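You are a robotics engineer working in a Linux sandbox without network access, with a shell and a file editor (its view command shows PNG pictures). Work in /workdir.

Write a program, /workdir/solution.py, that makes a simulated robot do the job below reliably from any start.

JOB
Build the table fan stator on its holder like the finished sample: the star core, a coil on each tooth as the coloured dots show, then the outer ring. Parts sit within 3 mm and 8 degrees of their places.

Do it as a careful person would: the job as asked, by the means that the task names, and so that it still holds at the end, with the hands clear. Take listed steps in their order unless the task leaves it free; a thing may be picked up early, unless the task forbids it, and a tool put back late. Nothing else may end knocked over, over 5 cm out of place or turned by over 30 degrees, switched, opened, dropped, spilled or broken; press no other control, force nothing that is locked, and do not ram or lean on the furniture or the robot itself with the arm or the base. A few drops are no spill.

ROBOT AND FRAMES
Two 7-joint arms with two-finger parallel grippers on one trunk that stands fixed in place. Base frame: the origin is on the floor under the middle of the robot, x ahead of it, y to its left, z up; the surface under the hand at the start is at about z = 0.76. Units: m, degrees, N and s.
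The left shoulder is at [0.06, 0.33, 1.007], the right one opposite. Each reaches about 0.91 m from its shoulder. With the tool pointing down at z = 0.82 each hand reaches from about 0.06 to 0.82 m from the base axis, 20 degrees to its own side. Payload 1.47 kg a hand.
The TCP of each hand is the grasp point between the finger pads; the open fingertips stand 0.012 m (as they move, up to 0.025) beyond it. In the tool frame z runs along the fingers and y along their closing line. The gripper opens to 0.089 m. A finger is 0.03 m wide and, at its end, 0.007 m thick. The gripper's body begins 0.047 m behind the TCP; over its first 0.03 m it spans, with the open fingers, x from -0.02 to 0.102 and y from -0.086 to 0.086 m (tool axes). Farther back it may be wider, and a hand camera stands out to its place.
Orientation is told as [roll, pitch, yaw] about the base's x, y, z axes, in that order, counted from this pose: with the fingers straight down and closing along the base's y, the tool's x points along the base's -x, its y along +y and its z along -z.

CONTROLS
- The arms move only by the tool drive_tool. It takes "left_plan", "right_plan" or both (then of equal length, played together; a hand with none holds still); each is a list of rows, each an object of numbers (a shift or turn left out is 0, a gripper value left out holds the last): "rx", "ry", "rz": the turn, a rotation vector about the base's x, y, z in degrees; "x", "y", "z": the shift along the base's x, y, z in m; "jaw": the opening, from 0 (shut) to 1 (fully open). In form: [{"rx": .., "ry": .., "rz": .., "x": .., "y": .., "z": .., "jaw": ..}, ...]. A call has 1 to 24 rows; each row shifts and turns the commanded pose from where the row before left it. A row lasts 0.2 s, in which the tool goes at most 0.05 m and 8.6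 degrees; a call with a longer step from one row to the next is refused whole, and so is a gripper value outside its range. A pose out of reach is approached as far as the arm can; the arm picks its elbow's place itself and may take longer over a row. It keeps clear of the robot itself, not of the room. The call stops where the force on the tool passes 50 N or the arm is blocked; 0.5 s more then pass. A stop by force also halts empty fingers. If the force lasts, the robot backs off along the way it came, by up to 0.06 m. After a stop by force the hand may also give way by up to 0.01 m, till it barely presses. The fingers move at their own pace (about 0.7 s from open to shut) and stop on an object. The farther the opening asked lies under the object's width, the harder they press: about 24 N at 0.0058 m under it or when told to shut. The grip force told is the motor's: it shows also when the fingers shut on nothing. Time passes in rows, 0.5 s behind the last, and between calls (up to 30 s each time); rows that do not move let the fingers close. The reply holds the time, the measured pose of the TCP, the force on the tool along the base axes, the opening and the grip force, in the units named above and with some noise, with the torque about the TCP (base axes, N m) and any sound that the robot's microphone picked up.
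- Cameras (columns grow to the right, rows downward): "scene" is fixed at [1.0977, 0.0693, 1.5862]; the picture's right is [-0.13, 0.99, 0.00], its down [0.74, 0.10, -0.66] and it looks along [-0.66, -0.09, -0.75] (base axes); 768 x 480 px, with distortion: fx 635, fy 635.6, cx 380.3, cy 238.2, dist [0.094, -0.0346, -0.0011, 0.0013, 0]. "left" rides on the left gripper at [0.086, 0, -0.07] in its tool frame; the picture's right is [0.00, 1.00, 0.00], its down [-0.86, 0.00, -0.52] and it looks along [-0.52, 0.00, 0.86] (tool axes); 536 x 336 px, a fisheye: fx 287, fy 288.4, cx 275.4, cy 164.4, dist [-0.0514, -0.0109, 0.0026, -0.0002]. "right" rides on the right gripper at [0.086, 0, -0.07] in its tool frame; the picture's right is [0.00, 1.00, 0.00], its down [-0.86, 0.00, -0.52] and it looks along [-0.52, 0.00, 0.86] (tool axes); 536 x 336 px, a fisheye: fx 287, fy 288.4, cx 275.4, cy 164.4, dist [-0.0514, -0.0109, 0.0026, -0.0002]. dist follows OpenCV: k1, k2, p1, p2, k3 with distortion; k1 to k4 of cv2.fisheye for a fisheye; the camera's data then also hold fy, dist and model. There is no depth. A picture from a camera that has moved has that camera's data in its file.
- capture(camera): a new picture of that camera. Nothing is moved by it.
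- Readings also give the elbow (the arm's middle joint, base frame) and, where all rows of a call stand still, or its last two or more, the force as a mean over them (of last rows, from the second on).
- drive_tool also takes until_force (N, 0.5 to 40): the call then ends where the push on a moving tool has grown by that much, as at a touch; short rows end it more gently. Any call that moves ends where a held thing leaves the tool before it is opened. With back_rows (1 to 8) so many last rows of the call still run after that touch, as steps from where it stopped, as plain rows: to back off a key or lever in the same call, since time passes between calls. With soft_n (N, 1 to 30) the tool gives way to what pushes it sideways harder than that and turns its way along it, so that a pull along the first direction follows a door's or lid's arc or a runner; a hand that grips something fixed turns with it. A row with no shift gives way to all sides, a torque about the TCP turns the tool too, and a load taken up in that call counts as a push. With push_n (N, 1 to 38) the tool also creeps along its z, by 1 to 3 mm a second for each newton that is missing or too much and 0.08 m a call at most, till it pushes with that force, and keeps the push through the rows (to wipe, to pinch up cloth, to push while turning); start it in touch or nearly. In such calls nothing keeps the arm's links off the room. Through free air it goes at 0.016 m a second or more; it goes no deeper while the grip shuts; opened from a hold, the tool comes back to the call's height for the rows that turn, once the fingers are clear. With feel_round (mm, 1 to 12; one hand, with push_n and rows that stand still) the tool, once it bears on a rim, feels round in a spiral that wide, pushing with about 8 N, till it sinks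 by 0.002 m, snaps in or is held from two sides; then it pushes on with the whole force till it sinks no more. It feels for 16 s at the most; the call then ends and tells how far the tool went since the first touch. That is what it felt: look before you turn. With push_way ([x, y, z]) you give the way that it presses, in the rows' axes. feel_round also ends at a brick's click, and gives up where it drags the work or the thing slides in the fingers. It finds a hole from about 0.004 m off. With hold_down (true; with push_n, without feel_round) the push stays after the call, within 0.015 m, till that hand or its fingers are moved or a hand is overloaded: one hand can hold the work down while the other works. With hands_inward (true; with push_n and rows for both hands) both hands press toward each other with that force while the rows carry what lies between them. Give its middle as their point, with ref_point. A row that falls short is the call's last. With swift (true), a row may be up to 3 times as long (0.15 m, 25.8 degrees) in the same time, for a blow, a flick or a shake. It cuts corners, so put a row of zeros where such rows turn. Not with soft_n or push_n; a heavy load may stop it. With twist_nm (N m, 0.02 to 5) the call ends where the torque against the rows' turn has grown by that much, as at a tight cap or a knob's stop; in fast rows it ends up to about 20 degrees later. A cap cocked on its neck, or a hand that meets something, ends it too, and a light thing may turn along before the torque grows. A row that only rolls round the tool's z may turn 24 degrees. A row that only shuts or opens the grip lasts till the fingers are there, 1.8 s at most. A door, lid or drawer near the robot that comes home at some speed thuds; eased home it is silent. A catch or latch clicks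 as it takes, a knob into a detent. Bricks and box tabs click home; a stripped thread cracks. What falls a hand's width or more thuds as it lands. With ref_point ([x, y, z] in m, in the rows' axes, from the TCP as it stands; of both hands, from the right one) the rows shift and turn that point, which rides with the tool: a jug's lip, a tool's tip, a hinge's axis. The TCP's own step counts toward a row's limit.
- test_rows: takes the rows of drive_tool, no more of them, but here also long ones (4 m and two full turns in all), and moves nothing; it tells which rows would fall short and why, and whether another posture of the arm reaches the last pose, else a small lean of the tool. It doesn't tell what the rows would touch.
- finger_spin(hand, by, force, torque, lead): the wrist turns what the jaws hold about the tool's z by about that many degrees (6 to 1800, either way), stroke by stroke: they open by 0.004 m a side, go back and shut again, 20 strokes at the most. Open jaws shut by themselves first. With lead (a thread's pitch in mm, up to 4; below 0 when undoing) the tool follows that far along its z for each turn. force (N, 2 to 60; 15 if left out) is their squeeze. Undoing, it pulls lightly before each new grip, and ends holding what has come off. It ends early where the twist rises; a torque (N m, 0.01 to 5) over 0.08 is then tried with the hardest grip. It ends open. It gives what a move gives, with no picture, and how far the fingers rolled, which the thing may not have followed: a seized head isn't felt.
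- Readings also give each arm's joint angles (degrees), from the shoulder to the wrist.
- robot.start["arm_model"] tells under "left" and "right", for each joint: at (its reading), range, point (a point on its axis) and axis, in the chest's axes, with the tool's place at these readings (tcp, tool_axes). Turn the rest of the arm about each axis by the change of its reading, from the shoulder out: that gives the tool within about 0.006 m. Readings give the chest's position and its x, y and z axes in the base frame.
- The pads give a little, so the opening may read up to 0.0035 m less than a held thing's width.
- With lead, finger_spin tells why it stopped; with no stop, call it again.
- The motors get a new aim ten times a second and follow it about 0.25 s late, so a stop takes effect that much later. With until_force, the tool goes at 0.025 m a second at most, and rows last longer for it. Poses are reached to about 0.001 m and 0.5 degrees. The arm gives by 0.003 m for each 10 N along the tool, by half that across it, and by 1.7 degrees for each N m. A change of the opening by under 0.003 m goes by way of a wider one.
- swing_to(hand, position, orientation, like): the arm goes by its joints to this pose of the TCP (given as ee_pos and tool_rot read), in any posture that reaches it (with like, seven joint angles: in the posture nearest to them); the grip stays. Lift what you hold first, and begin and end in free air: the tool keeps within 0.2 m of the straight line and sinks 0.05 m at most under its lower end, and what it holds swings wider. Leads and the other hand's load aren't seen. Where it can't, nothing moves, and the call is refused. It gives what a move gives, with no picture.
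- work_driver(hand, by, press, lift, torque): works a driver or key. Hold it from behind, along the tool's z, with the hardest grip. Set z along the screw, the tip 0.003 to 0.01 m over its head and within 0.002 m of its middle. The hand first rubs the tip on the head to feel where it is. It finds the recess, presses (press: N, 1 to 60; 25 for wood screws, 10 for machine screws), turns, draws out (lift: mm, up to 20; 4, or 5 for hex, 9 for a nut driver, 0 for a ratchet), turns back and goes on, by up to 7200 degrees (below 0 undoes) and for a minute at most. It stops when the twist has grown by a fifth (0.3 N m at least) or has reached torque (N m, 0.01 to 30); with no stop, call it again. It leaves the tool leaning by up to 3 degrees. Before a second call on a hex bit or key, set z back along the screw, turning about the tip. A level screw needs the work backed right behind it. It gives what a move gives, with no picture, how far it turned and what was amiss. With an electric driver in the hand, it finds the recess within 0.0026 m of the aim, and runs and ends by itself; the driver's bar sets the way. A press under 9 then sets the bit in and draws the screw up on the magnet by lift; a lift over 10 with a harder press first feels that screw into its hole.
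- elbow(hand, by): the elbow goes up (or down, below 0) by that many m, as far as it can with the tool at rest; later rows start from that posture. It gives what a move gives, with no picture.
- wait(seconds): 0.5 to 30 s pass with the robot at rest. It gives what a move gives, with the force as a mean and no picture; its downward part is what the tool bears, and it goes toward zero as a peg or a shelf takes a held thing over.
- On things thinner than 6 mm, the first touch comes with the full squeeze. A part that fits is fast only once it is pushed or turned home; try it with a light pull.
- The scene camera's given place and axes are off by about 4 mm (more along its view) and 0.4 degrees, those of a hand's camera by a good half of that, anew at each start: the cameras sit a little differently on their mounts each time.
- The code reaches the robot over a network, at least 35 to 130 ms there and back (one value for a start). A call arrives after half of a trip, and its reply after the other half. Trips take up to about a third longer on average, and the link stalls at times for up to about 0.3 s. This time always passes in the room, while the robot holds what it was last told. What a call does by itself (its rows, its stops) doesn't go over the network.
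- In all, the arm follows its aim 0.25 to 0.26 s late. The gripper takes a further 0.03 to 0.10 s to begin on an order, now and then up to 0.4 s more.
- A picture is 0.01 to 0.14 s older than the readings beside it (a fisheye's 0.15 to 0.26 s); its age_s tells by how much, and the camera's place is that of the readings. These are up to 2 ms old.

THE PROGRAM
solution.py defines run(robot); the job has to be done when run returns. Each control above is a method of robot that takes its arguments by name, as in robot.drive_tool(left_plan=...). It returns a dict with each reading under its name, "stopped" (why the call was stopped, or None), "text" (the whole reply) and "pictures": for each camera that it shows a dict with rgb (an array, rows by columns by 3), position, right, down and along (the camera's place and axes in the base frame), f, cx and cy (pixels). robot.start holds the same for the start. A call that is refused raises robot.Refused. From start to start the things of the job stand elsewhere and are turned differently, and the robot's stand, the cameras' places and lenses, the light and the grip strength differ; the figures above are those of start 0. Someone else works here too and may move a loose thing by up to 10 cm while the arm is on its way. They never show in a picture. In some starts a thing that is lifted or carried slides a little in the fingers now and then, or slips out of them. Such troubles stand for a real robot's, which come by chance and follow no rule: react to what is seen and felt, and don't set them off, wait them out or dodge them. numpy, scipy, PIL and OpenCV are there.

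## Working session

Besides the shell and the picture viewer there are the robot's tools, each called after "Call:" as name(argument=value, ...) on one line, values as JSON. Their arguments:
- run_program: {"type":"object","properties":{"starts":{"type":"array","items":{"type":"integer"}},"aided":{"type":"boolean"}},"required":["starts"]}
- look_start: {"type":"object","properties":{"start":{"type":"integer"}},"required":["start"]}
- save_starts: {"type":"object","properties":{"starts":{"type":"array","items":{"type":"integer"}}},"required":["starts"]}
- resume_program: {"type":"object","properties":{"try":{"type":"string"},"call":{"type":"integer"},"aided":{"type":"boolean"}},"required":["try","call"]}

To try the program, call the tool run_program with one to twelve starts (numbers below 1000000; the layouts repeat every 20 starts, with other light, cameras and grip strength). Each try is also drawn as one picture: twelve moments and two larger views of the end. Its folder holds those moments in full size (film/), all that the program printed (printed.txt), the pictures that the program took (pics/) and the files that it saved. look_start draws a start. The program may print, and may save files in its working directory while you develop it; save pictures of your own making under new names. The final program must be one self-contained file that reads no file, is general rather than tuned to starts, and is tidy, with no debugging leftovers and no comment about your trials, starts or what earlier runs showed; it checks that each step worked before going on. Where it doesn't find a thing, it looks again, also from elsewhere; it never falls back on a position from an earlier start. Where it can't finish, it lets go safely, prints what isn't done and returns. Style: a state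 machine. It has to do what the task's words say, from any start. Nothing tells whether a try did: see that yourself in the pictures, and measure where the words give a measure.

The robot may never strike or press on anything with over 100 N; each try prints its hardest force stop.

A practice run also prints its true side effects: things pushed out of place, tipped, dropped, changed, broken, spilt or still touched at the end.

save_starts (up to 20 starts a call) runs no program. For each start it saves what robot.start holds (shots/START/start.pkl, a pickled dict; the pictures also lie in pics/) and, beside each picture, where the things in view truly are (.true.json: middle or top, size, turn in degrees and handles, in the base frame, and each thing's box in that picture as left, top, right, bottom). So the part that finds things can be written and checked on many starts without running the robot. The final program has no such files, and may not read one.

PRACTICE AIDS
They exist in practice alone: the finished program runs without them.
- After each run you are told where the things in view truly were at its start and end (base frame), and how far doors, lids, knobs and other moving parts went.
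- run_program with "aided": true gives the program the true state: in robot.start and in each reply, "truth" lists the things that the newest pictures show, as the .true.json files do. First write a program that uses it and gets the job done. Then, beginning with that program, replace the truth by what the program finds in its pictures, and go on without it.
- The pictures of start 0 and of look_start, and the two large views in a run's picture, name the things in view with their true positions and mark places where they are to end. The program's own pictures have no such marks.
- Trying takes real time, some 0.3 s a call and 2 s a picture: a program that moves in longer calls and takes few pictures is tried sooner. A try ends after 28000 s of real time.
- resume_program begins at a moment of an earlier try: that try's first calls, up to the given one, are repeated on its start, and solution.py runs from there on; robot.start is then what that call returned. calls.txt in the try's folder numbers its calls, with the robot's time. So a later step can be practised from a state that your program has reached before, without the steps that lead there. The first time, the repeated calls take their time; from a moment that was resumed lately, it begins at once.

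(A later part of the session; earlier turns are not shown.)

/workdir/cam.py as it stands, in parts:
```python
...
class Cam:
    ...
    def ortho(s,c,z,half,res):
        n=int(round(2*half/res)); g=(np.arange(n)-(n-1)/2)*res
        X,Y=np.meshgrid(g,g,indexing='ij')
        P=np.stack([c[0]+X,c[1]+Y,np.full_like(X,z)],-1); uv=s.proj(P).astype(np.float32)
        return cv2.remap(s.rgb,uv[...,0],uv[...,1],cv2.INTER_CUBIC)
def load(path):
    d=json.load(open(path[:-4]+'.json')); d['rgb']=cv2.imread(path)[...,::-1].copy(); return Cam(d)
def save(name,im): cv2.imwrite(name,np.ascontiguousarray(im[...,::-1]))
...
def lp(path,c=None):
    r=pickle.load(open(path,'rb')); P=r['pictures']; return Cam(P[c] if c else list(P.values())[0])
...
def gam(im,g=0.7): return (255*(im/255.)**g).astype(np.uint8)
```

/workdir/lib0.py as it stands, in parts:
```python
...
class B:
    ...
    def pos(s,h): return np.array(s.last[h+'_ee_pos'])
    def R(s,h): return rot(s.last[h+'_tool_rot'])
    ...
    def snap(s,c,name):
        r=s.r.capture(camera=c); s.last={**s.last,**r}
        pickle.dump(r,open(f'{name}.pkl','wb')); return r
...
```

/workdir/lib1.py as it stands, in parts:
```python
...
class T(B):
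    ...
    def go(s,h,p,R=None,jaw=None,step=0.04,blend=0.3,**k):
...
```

Call:
resume_program(try="runs/006_start0", call=105, aided=true)

```text
start 0: the program ran to its end; ended at 263 s after 110 calls; force stops 0; side effects: st blue is still touched; picture: runs/008_start0/film.png
truly, at the start (base frame, m): star core middle [0.603, 0.159, 0.77], turned -83.0 degrees; blue coil middle [0.662, 0.071, 0.776], turned -160.0 degrees; blue coil middle [0.557, -0.115, 0.776], turned 178.0 degrees; blue coil middle [0.502, 0.166, 0.776], turned 36.0 degrees; blue coil middle [0.511, 0.309, 0.776], turned -23.0 degrees; yellow coil middle [0.472, -0.083, 0.776], turned -148.0 degrees; yellow coil middle [0.653, -0.081, 0.776], turned 52.0 degrees; yellow coil middle [0.587, -0.198, 0.776], turned -159.0 degrees; yellow coil middle [0.641, -0.187, 0.776], turned -7.0 degrees; outer ring middle [0.594, -0.308, 0.77], turned -101.0 degrees; finished sample stator middle [0.615, 0.322, 0.79], turned -90.0 degrees; oil can middle [0.755, -0.29, 0.853], turned 110.0 degrees
truly, at the end (base frame, m): star core middle [0.59, 0.0, 0.786], turned -89.0 degrees; blue coil middle [0.662, 0.071, 0.776], turned -160.0 degrees; blue coil middle [0.557, -0.115, 0.776], turned 178.0 degrees; blue coil middle [0.588, 0.062, 0.787], turned 90.0 degrees; blue coil middle [0.511, 0.309, 0.776], turned -23.0 degrees; yellow coil middle [0.472, -0.083, 0.776], turned -148.0 degrees; yellow coil middle [0.653, -0.081, 0.776], turned 52.0 degrees; yellow coil middle [0.587, -0.198, 0.776], turned -159.0 degrees; yellow coil middle [0.641, -0.187, 0.776], turned -7.0 degrees; outer ring middle [0.594, -0.309, 0.77], turned -101.0 degrees; finished sample stator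 middle [0.615, 0.322, 0.79], turned -90.0 degrees; plastic tub middle [0.85, 0.09, 0.803], turned 90.0 degrees; parts tray middle [0.8, 0.3, 0.772], turned 90.0 degrees; oil can middle [0.755, -0.29, 0.853], turned 110.0 degrees; rewound fan stator middle [0.9, -0.15, 0.837], turned 160.0 degrees; rewound fan bottom cover middle [0.9, -0.15, 0.778], turned 160.0 degrees
] [-0.1, -0.1, 90.3]
wait [0.5884, 0.0703, 0.8142] [0.1, -0.1, 90.2] F [0.17, 0.51, -0.34] T [0.01, 0.0, 0.02] w 0.0226 24.0  []
   r 0.0599 lat 0.0016 dz -0.0003
  TRUE {'name': 'blue coil', 'centre': [0.588, 0.059, 0.786], 'size': [0.016, 0.023, 0.033], 'yaw': 90.0, 'tilt': 0, 'foot_top_z': [0.77, 0.803]}
--- -0.0017 0
fine 4 [-0.3  0.1  0. ] [0.1, -0.1, 90.2]
wait [0.5913, 0.053, 0.8144] [0.2, -0.3, 90.2] F [-1.44, 2.91, 0.52] T [0.07, 0.05, -0.08] w 0.0226 24.0  []
   r 0.0426 lat -0.0013 dz -0.0001
  TRUE {'name': 'blue coil', 'centre': [0.591, 0.042, 0.787], 'size': [0.016, 0.023, 0.033], 'yaw': 90.0, 'tilt': 0, 'foot_top_z': [0.77, 0.803]}
--- 0 0.001
fine 1 [ 0.2 -0.1  0. ] [0.1, -0.1, 90.2]
wait [0.5899, 0.0526, 0.8149] [0.1, -0.4, 90.2] F [0.08, 2.63, -2.17] T [0.12, 0.03, 0.02] w 0.0226 23.7  []
   r 0.0422 lat 0.0001 dz 0.0004
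  TRUE {'name': 'blue coil', 'centre': [0.59, 0.042, 0.787], 'size': [0.016, 0.023, 0.033], 'yaw': 90.0, 'tilt': 0, 'foot_top_z': [0.771, 0.804]}
--- 0 -0.001
fine 9 [0.1 0.1 0.6] [0.0, -0.1, 90.3]
wait [0.591, 0.053, 0.8141] [0.0, -0.1, 90.3] F [-0.67, 3.36, 7.54] T [0.03, 0.04, 0.0] w 0.0226 23.4  []
   r 0.0426 lat -0.001 dz -0.0004
  TRUE {'name': 'blue coil', 'centre': [0.591, 0.042, 0.786], 'size': [0.016, 0.023, 0.033], 'yaw': 90.0, 'tilt': 0, 'foot_top_z': [0.77, 0.803]}
--- 0 0.0017
fine 2 [-0.3  0.6 -0.2] [0.1, -0.1, 90.2]
wait [0.5895, 0.0528, 0.8156] [0.1, -0.2, 90.2] F [-0.33, 1.06, -2.37] T [0.1, 0.01, -0.05] w 0.0226 24.1  []
   r 0.0424 lat 0.0005 dz 0.0011
  TRUE {'name': 'blue coil', 'centre': [0.59, 0.042, 0.788], 'size': [0.016, 0.023, 0.033], 'yaw': 90.0, 'tilt': 0, 'foot_top_z': [0.772, 0.805]}
--- 0 0.0025
fine 4 [-0.2 -0.3  0.2] [0.1, -0.1, 90.2]
wait [0.59, 0.0701, 0.8173] [0.2, -0.2, 90.2] F [-0.35, 1.27, 0.02] T [0.1, -0.01, -0.03] w 0.0226 24.2  []
   r 0.0597 lat 0.0 dz 0.0028
  TRUE {'name': 'blue coil', 'centre': [0.59, 0.059, 0.789], 'size': [0.016, 0.023, 0.033], 'yaw': 90.0, 'tilt': 0, 'foot_top_z': [0.773, 0.806]}
--- 0.0025 0
fine 7 [0.  0.1 0.2] [0.2, -0.1, 90.2]
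wait [0.5887, 0.0527, 0.8145] [-0.1, -0.2, 90.4] F [3.16, 2.08, -0.3] T [0.05, -0.09, 0.09] w 0.0226 23.9  []
   r 0.0423 lat 0.0013 dz 0.0
  TRUE {'name': 'blue coil', 'centre': [0.589, 0.042, 0.787], 'size': [0.016, 0.023, 0.033], 'yaw': 90.0, 'tilt': 0, 'foot_top_z': [0.77, 0.803]}
  TRUE {'name': 'star core', 'centre': [0.59, 0.0, 0.786], 'size': [0.104, 0.104, 0.02], 'yaw': -89.0, 'tilt': 0, 'foot_top_z': [0.776, 0.796]}
```

```bash
cd /workdir; D=$(ls -d runs/* | tail -1); cut -c1-170 $D/printed.txt | sed "s/'size': [^]]*],//"; python3 -c "
from cam import *
d='$D/'
ims=[cv2.resize(gam(lp(d+f'k{j}.pkl').rgb[100:336,150:410],0.7),None,fx=2,fy=2,interpolation=cv2.INTER_CUBIC) for j in range(6)]
a=np.vstack([np.hstack(ims[:3]),np.hstack(ims[3:])])
save('v/a.png',a)
"
```

```text
fine 9 [ 0.3  0.9 -0.2] [0.1, -0.3, 36.3]
jaw 0.00 [0.5105, 0.1728, 0.8048] [0.1, -0.3, 36.3] F [0.13, -0.05, 0.55] T [-0.03, 0.03, 0.0] w 0.0226 24.1  []
wait [0.5105, 0.1728, 0.8048] [0.1, -0.3, 36.3] F [0.18, 0.13, 0.05] T [-0.01, -0.01, 0.01] w 0.0226 23.7  []
  TRUE {'name': 'blue coil', 'centre': [0.503, 0.166, 0.82],  'yaw': 36.0, 'tilt': 0, 'foot_top_z': [0.804, 0.836]}
--- 0 0
fine 7 [ 0.1 -0.1 -0.3] [0.0, -0.1, 90.3]
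wait [0.5901, 0.0526, 0.8144] [0.0, -0.3, 90.3] F [-0.18, 2.19, 0.08] T [0.03, -0.01, -0.02] w 0.0226 23.8  []
   r 0.0422 lat -0.0001 dz -0.0001
  TRUE {'name': 'blue coil', 'centre': [0.59, 0.042, 0.787],  'yaw': 90.0, 'tilt': 0, 'foot_top_z': [0.77, 0.803]}
--- 0.001 0
fine 0 [ 0.2 -0.7 -0.2] [-0.1, -0.1, 90.3]
wait [0.5893, 0.0526, 0.8141] [0.0, -0.3, 90.4] F [0.4, 2.49, 0.16] T [0.03, -0.03, -0.04] w 0.0226 24.2  []
   r 0.0422 lat 0.0007 dz -0.0004
  TRUE {'name': 'blue coil', 'centre': [0.589, 0.042, 0.786],  'yaw': 90.0, 'tilt': 0, 'foot_top_z': [0.77, 0.803]}
--- -0.001 0
fine 0 [ 0.1 -0.4  0. ] [0.0, -0.1, 90.4]
wait [0.5909, 0.0529, 0.8142] [0.0, -0.3, 90.3] F [-0.22, 2.29, -0.37] T [0.07, 0.01, -0.01] w 0.0226 23.9  []
   r 0.0425 lat -0.0009 dz -0.0003
  TRUE {'name': 'blue coil', 'centre': [0.591, 0.042, 0.787],  'yaw': 90.0, 'tilt': 0, 'foot_top_z': [0.77, 0.803]}
--- 0.0017 0
fine 0 [ 0.2  0.  -0.3] [-0.1, -0.1, 90.3]
wait [0.5884, 0.0703, 0.8142] [0.1, -0.1, 90.2] F [0.17, 0.51, -0.34] T [0.01, 0.0, 0.02] w 0.0226 24.0  []
   r 0.0599 lat 0.0016 dz -0.0003
  TRUE {'name': 'blue coil', 'centre': [0.588, 0.059, 0.786],  'yaw': 90.0, 'tilt': 0, 'foot_top_z': [0.77, 0.803]}
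--- -0.0017 0
fine 4 [-0.3  0.1  0. ] [0.1, -0.1, 90.2]
wait [0.5913, 0.053, 0.8144] [0.2, -0.3, 90.2] F [-1.44, 2.91, 0.52] T [0.07, 0.05, -0.08] w 0.0226 24.0  []
   r 0.0426 lat -0.0013 dz -0.0001
  TRUE {'name': 'blue coil', 'centre': [0.591, 0.042, 0.787],  'yaw': 90.0, 'tilt': 0, 'foot_top_z': [0.77, 0.803]}
--- 0 0.001
fine 1 [ 0.2 -0.1  0. ] [0.1, -0.1, 90.2]
wait [0.5899, 0.0526, 0.8149] [0.1, -0.4, 90.2] F [0.08, 2.63, -2.17] T [0.12, 0.03, 0.02] w 0.0226 23.7  []
   r 0.0422 lat 0.0001 dz 0.0004
  TRUE {'name': 'blue coil', 'centre': [0.59, 0.042, 0.787],  'yaw': 90.0, 'tilt': 0, 'foot_top_z': [0.771, 0.804]}
--- 0 -0.001
fine 9 [0.1 0.1 0.6] [0.0, -0.1, 90.3]
wait [0.591, 0.053, 0.8141] [0.0, -0.1, 90.3] F [-0.67, 3.36, 7.54] T [0.03, 0.04, 0.0] w 0.0226 23.4  []
   r 0.0426 lat -0.001 dz -0.0004
  TRUE {'name': 'blue coil', 'centre': [0.591, 0.042, 0.786],  'yaw': 90.0, 'tilt': 0, 'foot_top_z': [0.77, 0.803]}
--- 0 0.0017
fine 2 [-0.3  0.6 -0.2] [0.1, -0.1, 90.2]
wait [0.5895, 0.0528, 0.8156] [0.1, -0.2, 90.2] F [-0.33, 1.06, -2.37] T [0.1, 0.01, -0.05] w 0.0226 24.1  []
   r 0.0424 lat 0.0005 dz 0.0011
  TRUE {'name': 'blue coil', 'centre': [0.59, 0.042, 0.788],  'yaw': 90.0, 'tilt': 0, 'foot_top_z': [0.772, 0.805]}
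--- 0 0.0025
fine 4 [-0.2 -0.3  0.2] [0.1, -0.1, 90.2]
wait [0.59, 0.0701, 0.8173] [0.2, -0.2, 90.2] F [-0.35, 1.27, 0.02] T [0.1, -0.01, -0.03] w 0.0226 24.2  []
   r 0.0597 lat 0.0 dz 0.0028
  TRUE {'name': 'blue coil', 'centre': [0.59, 0.059, 0.789],  'yaw': 90.0, 'tilt': 0, 'foot_top_z': [0.773, 0.806]}
--- 0.0025 0
fine 7 [0.  0.1 0.2] [0.2, -0.1, 90.2]
wait [0.5887, 0.0527, 0.8145] [-0.1, -0.2, 90.4] F [3.16, 2.08, -0.3] T [0.05, -0.09, 0.09] w 0.0226 23.9  []
   r 0.0423 lat 0.0013 dz 0.0
  TRUE {'name': 'blue coil', 'centre': [0.589, 0.042, 0.787],  'yaw': 90.0, 'tilt': 0, 'foot_top_z': [0.77, 0.803]}
  TRUE {'name': 'star core', 'centre': [0.59, 0.0, 0.786],  'yaw': -89.0, 'tilt': 0, 'foot_top_z': [0.776, 0.796]}
```

View /workdir/v/a.png

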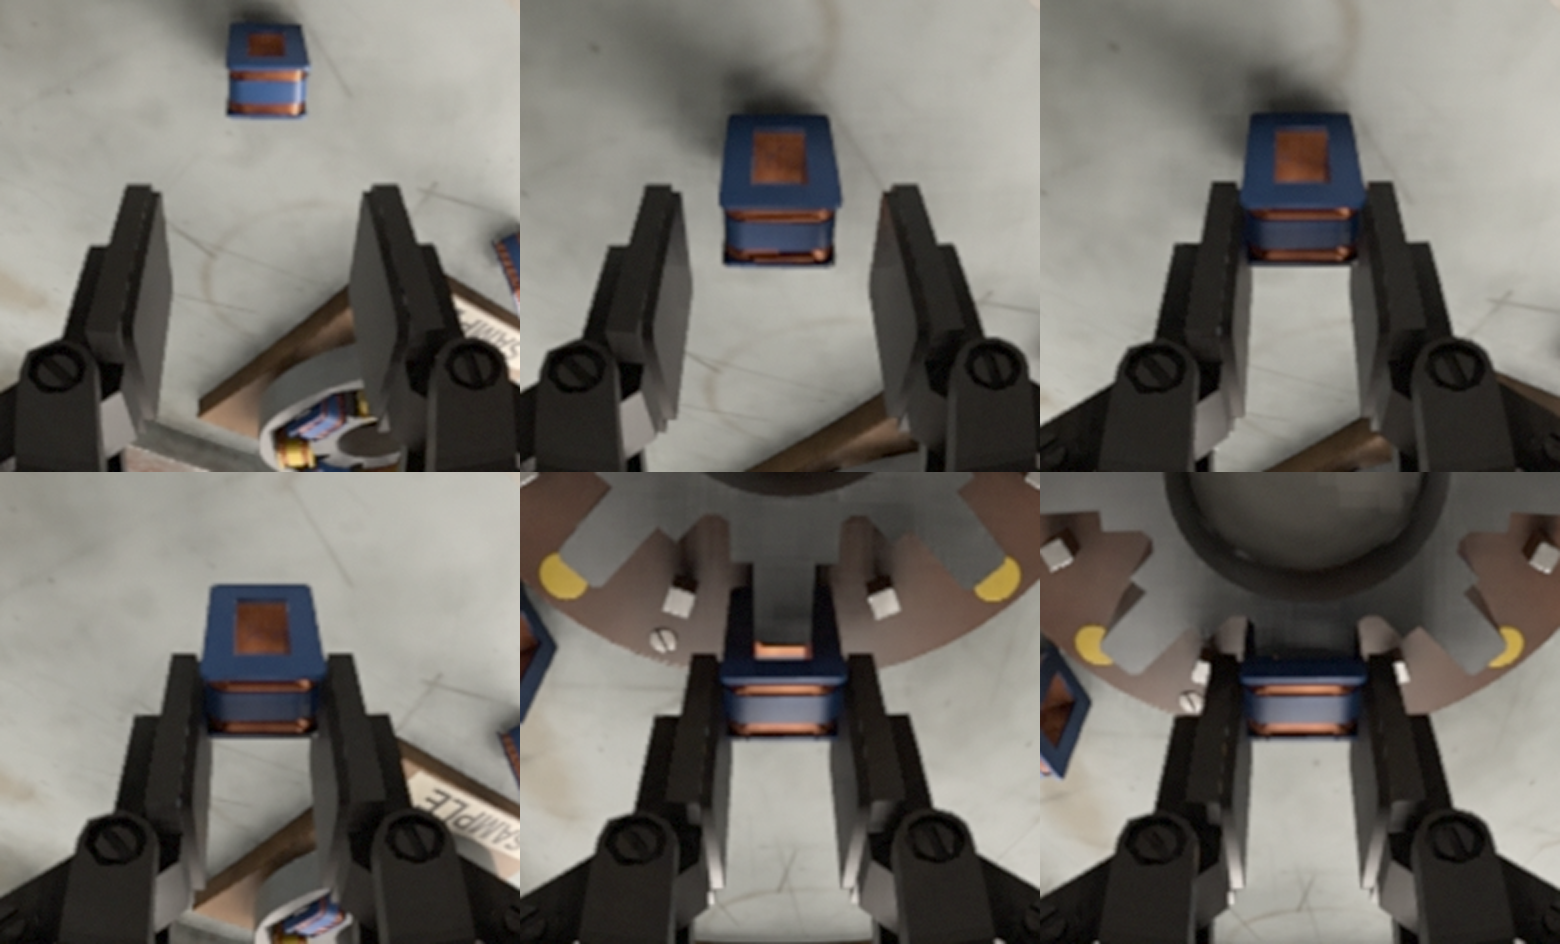

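```bash
cd /workdir; python3 -c "
from cam import *
np.set_printoptions(suppress=True,linewidth=200)
for i in range(20):
    d=pickle.load(open(f'shots/{i}/start.pkl','rb'))
    o=[]
    for h,s in (('left',1),('right',-1)):
        p=d[h+'_ee_pos']; az=np.degrees(np.arctan2(p[1]-0.33*s,p[0]-0.06))
        o+=[round(az),np.round(d[h+'_joint angles']).astype(int)]
    print(i,*o)
import PIL.Image
plot=np.full((800,1600,3),255,np.uint8)
for i in range(20):
  for k,cn in enumerate(['scene','left','right']):
    c=load(f'shots/{i}/pics/000_{cn}.png'); th=json.load(open(f'shots/{i}/pics/000_{cn}.true.json'))['things']
    o=c.ortho([0.55,0],0.76,0.25,0.004).reshape(-1,3).astype(float); o=o[o.sum(1)>np.percentile(o.sum(1),40)]; W=np.median(o,0)
    for t in th:
        if 'coil' in t['name']:
            b=t['box']; px=c.rgb[max(b[1],0):b[3],max(b[0],0):b[2]].reshape(-1,3).astype(float)[::3]
            L=np.log(px/W*150+10)
            for l,p in zip(L,px):
                cv2.circle(plot,(int(400+(k>0)*800+(l[0]-l[1])*250),int(500-(l[1]-l[2])*250)),1,tuple(map(int,np.clip(p/W*150,0,255))),-1)
for k in range(-3,5):
    cv2.line(plot,(0,500-k*125),(1600,500-k*125),(200,200,200)); 
    for j in (0,800): cv2.line(plot,(400+j+k*125,0),(400+j+k*125,800),(200,200,200))
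save('v/a.png',plot)
"
```

```text
0 -23 [  39  -16  -14  124   -4   71 -154] 21 [  82  -29  -47  116  -21   85 -139]
1 -32 [  61  -24  -23  119   -9   84 -139] 33 [  61  -24  -22  120   -9   82 -139]
2 -15 [  83  -42  -46  120  -29   92 -135] 28 [  42   -8  -12  115   -2   73 -150]
3 -38 [  40  -12   -1  109    0   83 -141] 10 [  72  -48  -40  126  -28   94 -139]
4 -12 [  47  -32  -24  119  -13   90 -154] 36 [  28    4    9  103   -1   74 -143]
5 -27 [  25   -2    2  111    0   72 -153] 2 [-65 -39  52 127  30  81 154]
6 0 [-57 -23  48 117  17  79 165] 28 [   5    9   26   98   -4   73 -149]
7 -34 [  61  -21  -22  119   -8   80 -138] 16 [  77  -38  -42  118  -24   92 -139]
8 -26 [  40  -12  -13  116   -3   75 -152] 11 [  73  -46  -40  125  -28   93 -139]
9 8 [  68  -54  -44  122  -35  100 -149] 39 [  27    9   13   82   -2   89 -140]
10 -38 [  38  -14    0  116    0   78 -142] 18 [  79  -35  -44  117  -23   90 -139]
11 -35 [  51  -18  -13  116   -4   82 -141] 17 [  78  -36  -43  117  -24   90 -139]
12 -5 [  52  -44  -29  125  -20   94 -151] 29 [   6   10   26   92   -5   79 -148]
13 -18 [  37  -22  -15  122   -6   80 -156] 23 [  84  -27  -50  119  -21   79 -139]
14 -23 [  40  -16  -14  119   -4   76 -153] 31 [  59  -27  -22  122  -10   84 -139]
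15 -12 [  59  -35  -32  118  -18   92 -148] 36 [  46  -17   -9  113   -2   84 -142]
16 -19 [  85  -35  -48  117  -25   88 -136] 39 [  37  -12    2  110    0   81 -141]
17 -5 [  55  -32  -41  131  -21   75 -156] 37 [  47  -15   -9  108   -2   86 -141]
18 -20 [  38  -20  -15  120   -5   80 -155] 21 [  81  -29  -49  124  -22   76 -139]
19 -41 [  34   -9    6  106    1   83 -140] 1 [  71  -32  -58  124  -28   76 -155]Traceback (most recent call last):
  File "<string>", line 19, in <module>
    b=t['box']; px=c.rgb[max(b[1],0):b[3],max(b[0],0):b[2]].reshape(-1,3).astype(float)[::3]
      ~^^^^^^^
KeyError: 'box'
```

View /workdir/v/a.png

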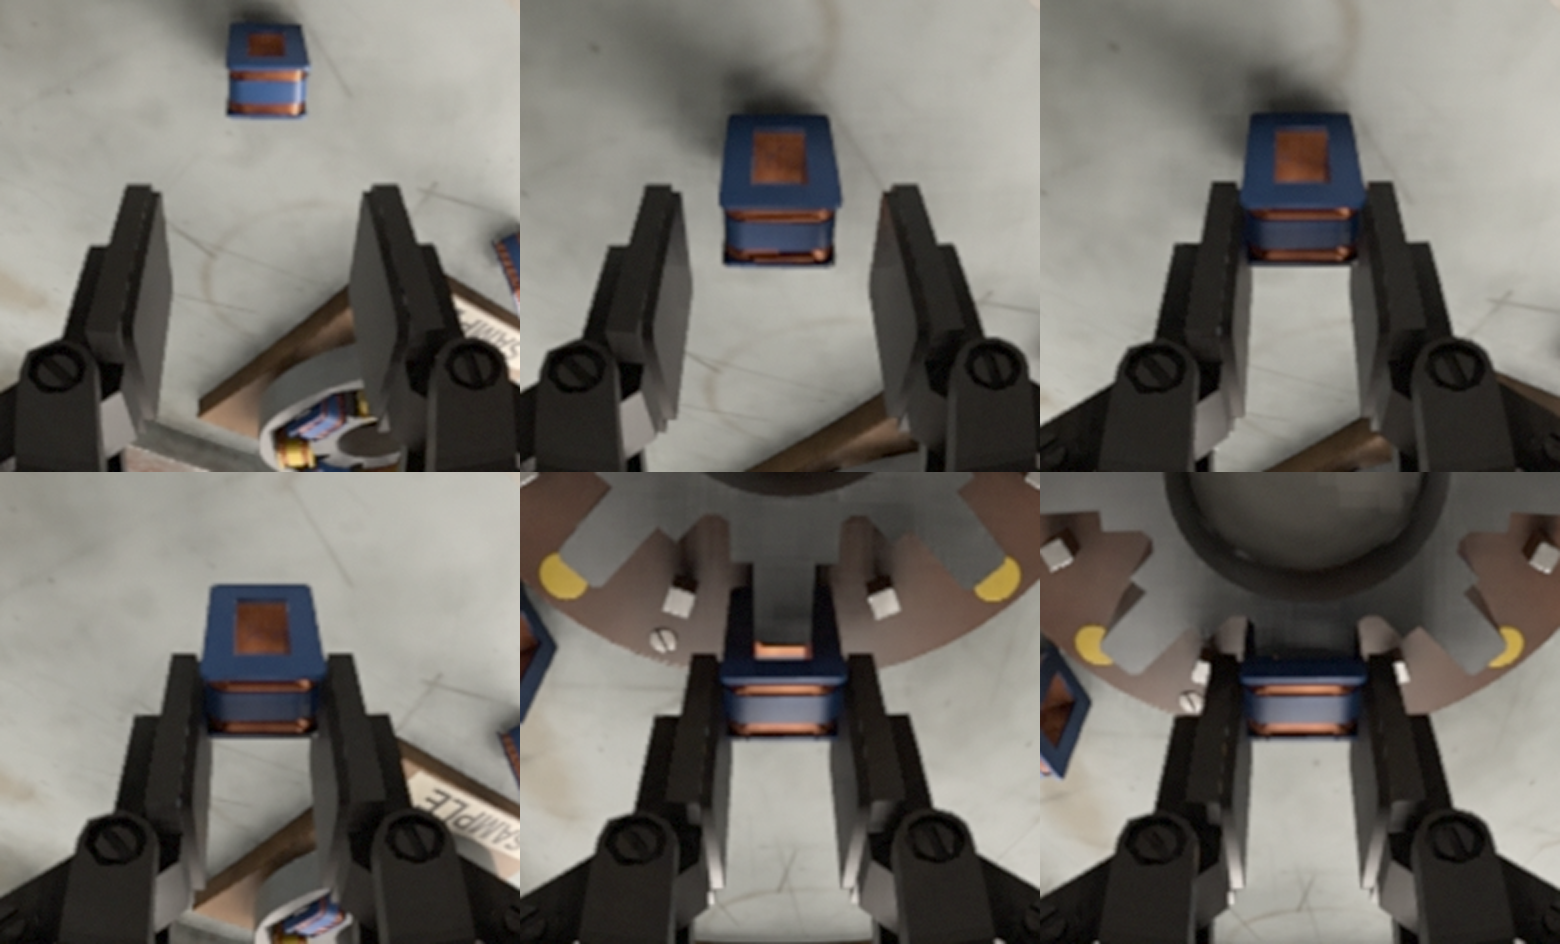

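```bash
cd /workdir; python3 -c "
from cam import *
plot=np.full((800,1600,3),255,np.uint8)
for i in range(20):
  for k,cn in enumerate(['scene','left','right']):
    c=load(f'shots/{i}/pics/000_{cn}.png'); th=json.load(open(f'shots/{i}/pics/000_{cn}.true.json'))['things']
    o=c.ortho([0.55,0],0.76,0.25,0.004).reshape(-1,3).astype(float); o=o[o.sum(1)>np.percentile(o.sum(1),40)]; W=np.median(o,0)
    for t in th:
        if 'coil' in t['name'] and 'box' in t:
            b=t['box']; px=c.rgb[max(b[1],0):b[3],max(b[0],0):b[2]].reshape(-1,3).astype(float)[::3]
            L=np.log(px/W*150+10)
            for l,p in zip(L,px):
                cv2.circle(plot,(int(400+(k>0)*800+(l[0]-l[1])*250),int(500-(l[1]-l[2])*250)),1,tuple(map(int,np.clip(p/W*150,0,255))),-1)
for k in range(-3,5):
    cv2.line(plot,(0,500-k*125),(1600,500-k*125),(200,200,200)); 
    for j in (0,800): cv2.line(plot,(400+j+k*125,0),(400+j+k*125,800),(200,200,200))
save('v/a.png',cv2.resize(plot,None,fx=0.7,fy=0.7,interpolation=cv2.INTER_AREA))
"
```

```text
(no output)
```

View /workdir/v/a.png

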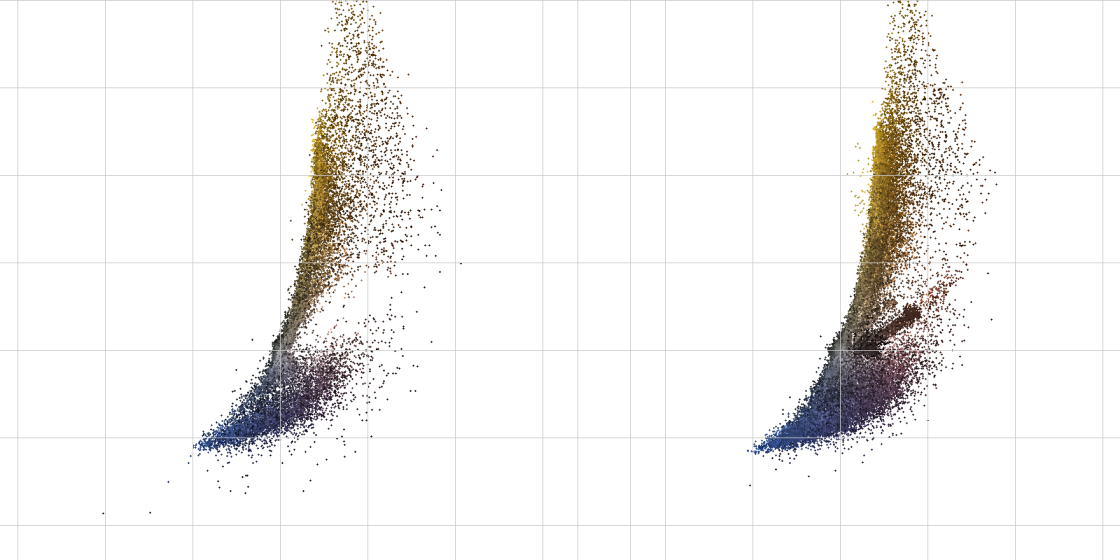

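```bash
cd /workdir; python3 -c "
import pickle
for h in ['left','right']:
  for i in range(18):
    r0,r=pickle.load(open(f'runs/007_start0/{h}{i}.pkl','rb')); print(h,i,r0[h+'_ee_pos'],r0[h+'_tool_rot'][2],r0[h+'_joint angles'],r0[h+'_elbow'])
" | tail -24; head -c 1500 runs/007_start0/calls.txt | tail -c 300; ls runs/007_start0 | grep -v pkl
```

```text
left 12 [0.5901, 0.0007, 0.8402] 179.9 [63.1, 45.8, -43.4, 84.5, 33.5, 63.0, 13.0] [0.2013, 0.1358, 1.1835]
left 13 [0.6305, -0.0303, 0.901] 179.9 [53.5, 52.7, -40.9, 59.0, 32.1, 78.2, 18.4] [0.2392, 0.1415, 1.1515]
left 14 [0.5593, 0.0215, 0.832] 179.9 [68.0, 40.0, -45.0, 96.4, 32.6, 57.4, 11.5] [0.1757, 0.1405, 1.2068]
left 15 [0.5897, -0.0006, 0.8381] -135.2 [67.2, 49.5, -50.4, 83.7, 39.9, 65.7, 54.9] [0.1892, 0.1202, 1.1748]
left 16 [0.5958, 0.0494, 0.9003] -135.2 [66.7, 41.8, -54.2, 86.4, 35.0, 70.0, 52.1] [0.1855, 0.1456, 1.2046]
left 17 [0.5814, -0.0347, 0.8294] -135.1 [68.0, 51.9, -49.0, 80.2, 40.4, 66.1, 58.6] [0.1899, 0.113, 1.1626]
right 0 [0.5897, 0.001, 0.8397] 0.0 [173.4, -53.1, -123.1, 83.2, -45.9, 68.6, -123.4] [0.3164, -0.3136, 1.1613]
right 1 [0.5514, 0.03, 0.9005] 0.0 [173.6, -47.5, -117.6, 84.5, -42.8, 73.8, -119.9] [0.297, -0.3096, 1.1865]
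right 2 [0.6218, -0.0179, 0.8303] 0.0 [173.7, -56.8, -124.1, 77.2, -47.3, 70.2, -127.3] [0.3246, -0.3156, 1.1431]
right 3 [0.5891, -0.0002, 0.8407] -45.0 [172.9, -53.2, -122.4, 83.5, -46.5, 69.0, -78.0] [0.3178, -0.3173, 1.1597]
right 4 [0.5399, 0.0071, 0.8991] -45.0 [167.6, -44.7, -115.0, 91.5, -42.4, 71.5, -74.6] [0.2869, -0.3305, 1.2022]
right 5 [0.6255, -0.0086, 0.8291] -45.0 [175.3, -59.0, -123.0, 74.2, -49.2, 71.9, -81.7] [0.3279, -0.31, 1.1347]
right 6 [0.589, -0.0013, 0.8404] -89.9 [172.9, -52.7, -123.0, 83.9, -45.8, 68.4, -33.5] [0.3151, -0.317, 1.1639]
right 7 [0.6104, 0.0287, 0.8865] -89.9 [175.4, -73.5, -93.0, 65.7, -73.9, 94.1, -28.8] [0.3463, -0.3015, 1.0867]
right 8 [0.566, -0.0379, 0.8201] -89.9 [155.7, -76.1, -93.5, 93.6, -76.4, 85.8, -21.6] [0.3433, -0.3973, 1.0746]
right 9 [0.5872, -0.0051, 0.8343] -135.2 [164.2, -74.0, -96.2, 83.0, -73.6, 86.0, 21.0] [0.3462, -0.3584, 1.0836]
right 10 [0.595, 0.04, 0.892] -135.2 [175.4, -72.2, -93.3, 68.2, -72.4, 93.5, 18.8] [0.3427, -0.2976, 1.0944]
right 11 [0.5816, -0.0403, 0.8245] -135.2 [157.0, -75.2, -94.6, 90.2, -75.3, 85.4, 21.3] [0.3413, -0.3929, 1.0779]
right 12 [0.5889, -0.0041, 0.8358] 179.6 [164.9, -73.0, -97.3, 82.1, -72.1, 85.5, 65.6] [0.3464, -0.3518, 1.0863]
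right 13 [0.6269, -0.0325, 0.8961] 179.6 [166.3, -69.3, -95.5, 71.7, -68.6, 91.5, 57.7] [0.3402, -0.3466, 1.1061]
right 14 [0.5591, 0.0178, 0.8293] 179.5 [165.4, -73.2, -96.8, 86.5, -72.7, 84.6, 70.4] [0.3478, -0.3513, 1.0838]
right 15 [0.5904, -0.0016, 0.8388] 134.9 [165.7, -70.9, -99.5, 81.4, -69.6, 84.0, 109.5] [0.3458, -0.349, 1.0948]
right 16 [0.638, -0.0097, 0.8989] 134.9 [173.3, -68.6, -99.5, 63.2, -66.8, 91.5, 100.1] [0.3405, -0.3123, 1.1061]
right 17 [0.5535, 0.0054, 0.8299] 134.8 [162.8, -70.2, -98.6, 90.1, -70.1, 81.9, 115.2] [0.3427, -0.3642, 1.0977]
e
68 73.1 s drive_tool
69 74.2 s wait
70 74.4 s capture
71 75.3 s drive_tool
72 76.5 s wait
73 76.5 s capture
74 77.8 s drive_tool
75 78.8 s wait
76 78.9 s capture
77 80.7 s drive_tool
78 81.8 s wait
79 81.9 s capture
80 83.1 s drive_tool
81 84.2 s wait
82 84.2 s capture
83 85.6 s drive_tool
84 86.7calls.txt
film
film.png
pics
printed.txt
solution.py
```

```bash
cd /workdir; cat lib0.py lib1.py > solution.py; cat >> solution.py <<'E'
def run(robot):
    b=T(robot); b.verbose=False
    b.go('left',[0.25,0.45,1.05],60)
    h='right'
    def t(p,y):
        d=np.array(p)-b.cp[h]
        print('test',robot.test_rows(right_plan=[dict(x=d[0],y=d[1],z=d[2],rz=y-getattr(b,'yright',0))])['text'])
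        b.go(h,p,y,blend=0); l=b.last
        print(p,y,round(np.hypot(p[0]-0.06,p[1]+0.33),3),np.round((b.pos(h)-p)*1000,1),l[h+'_tool_rot'],l[h+'_joint angles'],l['stopped'],l['time_s'],[x for x in l['text'].split('\n') if not x.startswith(('left','right_','chest','time'))])
        b.cp[h]=b.pos(h)
    t([0.59,0,0.84],-90); t([0.62,0.04,0.90],-90); t([0.62,0.04,0.84],-90); t([0.64,0.05,0.84],-90); t([0.65,0.06,0.84],-90);t([0.655,0.065,0.84],-90)
    t([0.655,0.065,0.84],0); t([0.59,0,0.86],0);t([0.59,0,0.86],25);t([0.59,0,0.86],45);t([0.59,0,0.86],60); t([0.59,0,0.86],-180); t([0.65,0.06,0.84],-180); t([0.59,0,0.86],-300); t([0.59,0,0.86],-330);t([0.59,0,0.86],-360)
    t([0.33,-0.38,0.86],-300); t([0.33,-0.38,0.86],-90);  t([0.33,-0.38,0.81],-20); t([0.33,-0.38,0.81],0); t([0.3,0.02,0.81],0); t([0.3,0.02,0.81],-180); t([0.33,0.2,0.85],-90); t([0.25,-0.45,1.05],-60)
    b.snap('scene','p')
E
```

```text
(no output)
```

Call:
run_program(starts=[0])

```text
start 0: the program ran to its end; ended at 68 s after 52 calls; force stops 0; side effects: none; picture: runs/009_start0/film.png
truly, at the start (base frame, m): star core middle [0.603, 0.159, 0.77], turned -83.0 degrees; blue coil middle [0.662, 0.071, 0.776], turned -160.0 degrees; blue coil middle [0.557, -0.115, 0.776], turned 178.0 degrees; blue coil middle [0.502, 0.166, 0.776], turned 36.0 degrees; blue coil middle [0.511, 0.309, 0.776], turned -23.0 degrees; yellow coil middle [0.472, -0.083, 0.776], turned -148.0 degrees; yellow coil middle [0.653, -0.081, 0.776], turned 52.0 degrees; yellow coil middle [0.587, -0.198, 0.776], turned -159.0 degrees; yellow coil middle [0.641, -0.187, 0.776], turned -7.0 degrees; outer ring middle [0.594, -0.308, 0.77], turned -101.0 degrees; finished sample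 stator middle [0.615, 0.322, 0.79], turned -90.0 degrees; oil can middle [0.755, -0.29, 0.853], turned 110.0 degrees
truly, at the end (base frame, m): star core middle [0.603, 0.159, 0.77], turned -83.0 degrees; blue coil middle [0.662, 0.071, 0.776], turned -160.0 degrees; blue coil middle [0.557, -0.115, 0.776], turned 178.0 degrees; blue coil middle [0.502, 0.166, 0.776], turned 36.0 degrees; blue coil middle [0.511, 0.309, 0.776], turned -23.0 degrees; yellow coil middle [0.472, -0.083, 0.776], turned -148.0 degrees; yellow coil middle [0.653, -0.081, 0.776], turned 52.0 degrees; yellow coil middle [0.587, -0.198, 0.776], turned -159.0 degrees; yellow coil middle [0.641, -0.187, 0.776], turned -7.0 degrees; outer ring middle [0.594, -0.308, 0.77], turned -101.0 degrees
ol's z of: [10.0, -360.0]"]
test every row is in reach
[0.59, 0, 0.86] -330 0.624 [-0.1 -0.8 -0.6] [-0.1, 0.0, 29.9] [44.5, 36.9, -16.7, 84.7, 11.4, 60.0, 175.3] None 35.3 ["right joints allow a turn about the tool's z of: [0.0, -360.0]"]
test every row is in reach
[0.59, 0, 0.86] -360 0.624 [-0.6  1.1  0. ] [-0.2, -0.1, 2.0] [77.3, 86.0, -100.7, 79.3, 87.8, 101.1, 175.4] None 37.6 ["right joints allow a turn about the tool's z of: [0.0, -350.0]"]
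test every row is in reach
[0.33, -0.38, 0.86] -300 0.275 [ 1.5 -0.1 -0.4] [-0.2, 0.1, 62.0] [94.1, 86.1, -112.5, 156.8, 67.8, 94.9, 53.5] None 41.4 ["right joints allow a turn about the tool's z of: [130.0, -280.0]"]
test every row is in reach
[0.33, -0.38, 0.86] -90 0.275 [-1.8  1.3  0.1] [0.1, 0.0, -87.8] [115.4, 51.3, -123.8, 160.9, 46.6, 63.3, -139.1] None 47.8 ["right joints allow a turn about the tool's z of: [340.0, -70.0]"]
test every row is in reach
[0.33, -0.38, 0.81] -20 0.275 [ 0.   0.6 -0.1] [-0.2, -0.1, -17.9] [164.2, 21.0, -173.5, 167.4, 3.9, 33.5, -175.1] None 50.4 ["right joints allow a turn about the tool's z of: [360.0, 0.0]"]
test right hand would fall short: row 1 (row 1: joint 3, 7 at its end (1 is at the shoulder); short by 0.003 m and 17.0 degrees; another posture of the arm reaches the last pose)
[0.33, -0.38, 0.81] 0 0.275 [ 0.9  2.7 -0.1] [-0.8, 0.1, -15.1] [166.4, 20.7, -175.2, 167.1, 1.6, 33.8, -175.4] None 51.3 ['right hand out of reach, approached as far as the arm can: row 1 (row 1: joint 3, 7 at its end (1 is at the shoulder); short by 0.002 m and 4.0 degrees)', "right joints allow a turn about the tool's z of: [360.0, 0.0]"]
test every row is in reach
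[0.3, 0.02, 0.81] 0 0.424 [-1.  -4.  -1.1] [-0.9, -0.3, -15.0] [121.4, 16.7, -65.1, 137.1, 23.6, 38.9, -126.8] None 54.7 ["right joints allow a turn about the tool's z of: [270.0, -60.0]"]
test every row is in reach
[0.3, 0.02, 0.81] -180 0.424 [-1.6  2.9  1.5] [-0.8, 0.1, 164.9] [136.8, 49.4, -84.8, 133.2, 61.2, 59.8, 28.4] None 60.5 ["right joints allow a turn about the tool's z of: [90.0, -230.0]"]
test every row is in reach
[0.33, 0.2, 0.85] -90 0.595 [ 0.9  0.7 -0.6] [-0.8, -0.4, -104.6] [106.3, 48.7, -59.6, 91.0, 45.2, 67.8, -38.8] None 63.5 ["right joints allow a turn about the tool's z of: [220.0, -150.0]"]
test every row is in reach
[0.25, -0.45, 1.05] -60 0.225 [ 0.4  0.2 -0.2] [-0.7, -0.1, -75.0] [131.7, 52.1, -169.7, 142.9, 7.5, 89.0, -147.2] None 67.8 ["right joints allow a turn about the tool's z of: [360.0, -30.0]"]
```

```bash
cd /workdir; D=$(ls -d runs/* | tail -1); cut -c1-330 $D/printed.txt | grep -v "test every" | head -20
```

```text
[0.59, 0, 0.84] -90 0.624 [ 0.9  1.2 -0.5] [-0.4, -0.3, -90.0] [65.0, 48.4, -47.3, 82.8, 37.1, 65.6, -78.4] None 6.0 ["right joints allow a turn about the tool's z of: [260.0, -110.0]"]
[0.62, 0.04, 0.9] -90 0.671 [-0.8  0.2  0.8] [0.0, -0.1, -89.9] [57.8, 53.6, -46.5, 60.6, 36.4, 79.0, -72.3] None 7.2 ["right joints allow a turn about the tool's z of: [250.0, -110.0]"]
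[0.62, 0.04, 0.84] -90 0.671 [-1.7 -0.7 -1.2] [-0.1, 0.0, -89.9] [58.5, 56.1, -43.9, 66.4, 37.5, 71.1, -73.8] None 8.4 ["right joints allow a turn about the tool's z of: [260.0, -110.0]"]
[0.64, 0.05, 0.84] -90 0.693 [ 0.5 -0.1 -0.4] [0.0, -0.1, -89.9] [52.6, 61.8, -41.9, 53.6, 37.4, 75.8, -71.1] None 9.5 ["right joints allow a turn about the tool's z of: [250.0, -110.0]"]
[0.65, 0.06, 0.84] -90 0.707 [ 0.   1.1 -0.1] [0.0, -0.1, -89.9] [48.6, 66.3, -40.6, 43.2, 37.2, 79.5, -68.4] None 10.6 ["right joints allow a turn about the tool's z of: [250.0, -110.0]"]
[0.655, 0.065, 0.84] -90 0.714 [ 0.1 -1.1  0.5] [0.1, 0.0, -89.9] [46.3, 68.7, -39.9, 37.4, 37.2, 81.6, -67.0] None 11.4 ["right joints allow a turn about the tool's z of: [240.0, -110.0]"]
[0.655, 0.065, 0.84] 0 0.714 [ 1.  -0.7  0.5] [0.1, 0.0, 0.0] [43.5, 67.7, -31.4, 36.5, 29.4, 80.5, -154.8] None 14.5 ["right joints allow a turn about the tool's z of: [330.0, -20.0]"]
[0.59, 0, 0.86] 0 0.624 [-0.1  2.1  1.5] [0.2, -0.1, -0.1] [60.3, 42.5, -39.2, 83.4, 28.4, 64.0, -163.9] None 16.0 ["right joints allow a turn about the tool's z of: [350.0, -20.0]"]
[0.59, 0, 0.86] 25 0.624 [-0.3 -2.3 -0.2] [0.0, 0.1, 25.1] [35.7, 35.7, -5.2, 85.1, 3.5, 59.5, -175.5] None 17.4 ["right joints allow a turn about the tool's z of: [360.0, 0.0]"]
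[0.59, 0, 0.86] 45 0.624 [-0.6  1.5 -0.7] [-0.1, -0.1, 44.8] [1.3, 44.1, 43.2, 83.4, -31.8, 65.0, -174.9] None 19.4 ["right joints allow a turn about the tool's z of: [360.0, 0.0]"]
[0.59, 0, 0.86] 60 0.624 [ 1.  -1.   0.8] [-0.1, -0.3, 60.0] [-14.4, 72.1, 85.0, 80.2, -71.7, 88.0, -175.3] None 20.4 ["right joints allow a turn about the tool's z of: [360.0, 0.0]"]
[0.59, 0, 0.86] -180 0.624 [ 1.6 -1.3 -0.3] [0.1, -0.2, 179.5] [-8.3, 54.2, 61.5, 81.3, -48.1, 73.1, 57.6] None 28.2 ["right joints allow a turn about the tool's z of: [130.0, -240.0]"]
[0.65, 0.06, 0.84] -180 0.707 [ 0.5 -0.7  1. ] [0.1, -0.3, 179.6] [15.4, 69.9, 53.1, 41.6, -49.0, 83.5, 48.1] None 29.5 ["right joints allow a turn about the tool's z of: [130.0, -220.0]"]
[0.59, 0, 0.86] -300 0.624 [-0.8 -0.4 -0.4] [0.0, 0.1, 59.9] [-0.2, 45.0, 45.4, 83.3, -33.5, 65.9, 170.8] None 33.1 ["right joints allow a turn about the tool's z of: [10.0, -360.0]"]
[0.59, 0, 0.86] -330 0.624 [-0.1 -0.8 -0.6] [-0.1, 0.0, 29.9] [44.5, 36.9, -16.7, 84.7, 11.4, 60.0, 175.3] None 35.3 ["right joints allow a turn about the tool's z of: [0.0, -360.0]"]
[0.59, 0, 0.86] -360 0.624 [-0.6  1.1  0. ] [-0.2, -0.1, 2.0] [77.3, 86.0, -100.7, 79.3, 87.8, 101.1, 175.4] None 37.6 ["right joints allow a turn about the tool's z of: [0.0, -350.0]"]
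[0.33, -0.38, 0.86] -300 0.275 [ 1.5 -0.1 -0.4] [-0.2, 0.1, 62.0] [94.1, 86.1, -112.5, 156.8, 67.8, 94.9, 53.5] None 41.4 ["right joints allow a turn about the tool's z of: [130.0, -280.0]"]
[0.33, -0.38, 0.86] -90 0.275 [-1.8  1.3  0.1] [0.1, 0.0, -87.8] [115.4, 51.3, -123.8, 160.9, 46.6, 63.3, -139.1] None 47.8 ["right joints allow a turn about the tool's z of: [340.0, -70.0]"]
[0.33, -0.38, 0.81] -20 0.275 [ 0.   0.6 -0.1] [-0.2, -0.1, -17.9] [164.2, 21.0, -173.5, 167.4, 3.9, 33.5, -175.1] None 50.4 ["right joints allow a turn about the tool's z of: [360.0, 0.0]"]
test right hand would fall short: row 1 (row 1: joint 3, 7 at its end (1 is at the shoulder); short by 0.003 m and 17.0 degrees; another posture of the arm reaches the last pose)
```

```bash
cd /workdir; cat > /tmp/t.py <<'E'
def run(robot):
    b=T(robot); b.verbose=False; rng=np.random.default_rng(3)
    for h,s in (('left',1),('right',-1)):
        S=np.array([0.06,0.33*s])
        az=lambda p: np.degrees(np.arctan2(p[1]-S[1],p[0]-S[0]))
        def home(rel):
            p=np.array([0.42,0.52*s,1.0]); y=az(p)+s*rel
            r=robot.swing_to(hand=h,position=list(p),orientation=[0,0,float((y+180)%360-180)],like=[float(-s*az(p)),0,0,110,0,70,rel-180]); b.last=r
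            b.cp[h]=b.pos(h); b.cR[h]=b.R(h); setattr(b,'y'+h,y)
            print('home',r[h+'_ee_pos'],r[h+'_tool_rot'],r[h+'_joint angles'],r['time_s'])
        home(90)
        for i in range(9):
            for p,rel in (([rng.uniform(0.31,0.5),s*rng.uniform(0.05,0.44),0.87],rng.uniform(20,340)),([0.59,0,0.87],rng.uniform(20,340))):
                p=np.array(p); b.go(h,p,az(p)+s*rel); l=b.last
                print(h,p.round(2),round(np.hypot(*(p[:2]-S)),2),'az',round(az(p)),'rel',round(rel),np.round((b.pos(h)-p)*1000).astype(int),np.round(l[h+'_joint angles']).astype(int),l[h+'_elbow'][2],'short' in l['text'],l['time_s'])
            if i%3==2:
                b.go(h,[0.42,0.52*s,1.0]); home(90)
E
cat lib0.py lib1.py /tmp/t.py > solution.py
```

```text
(no output)
```

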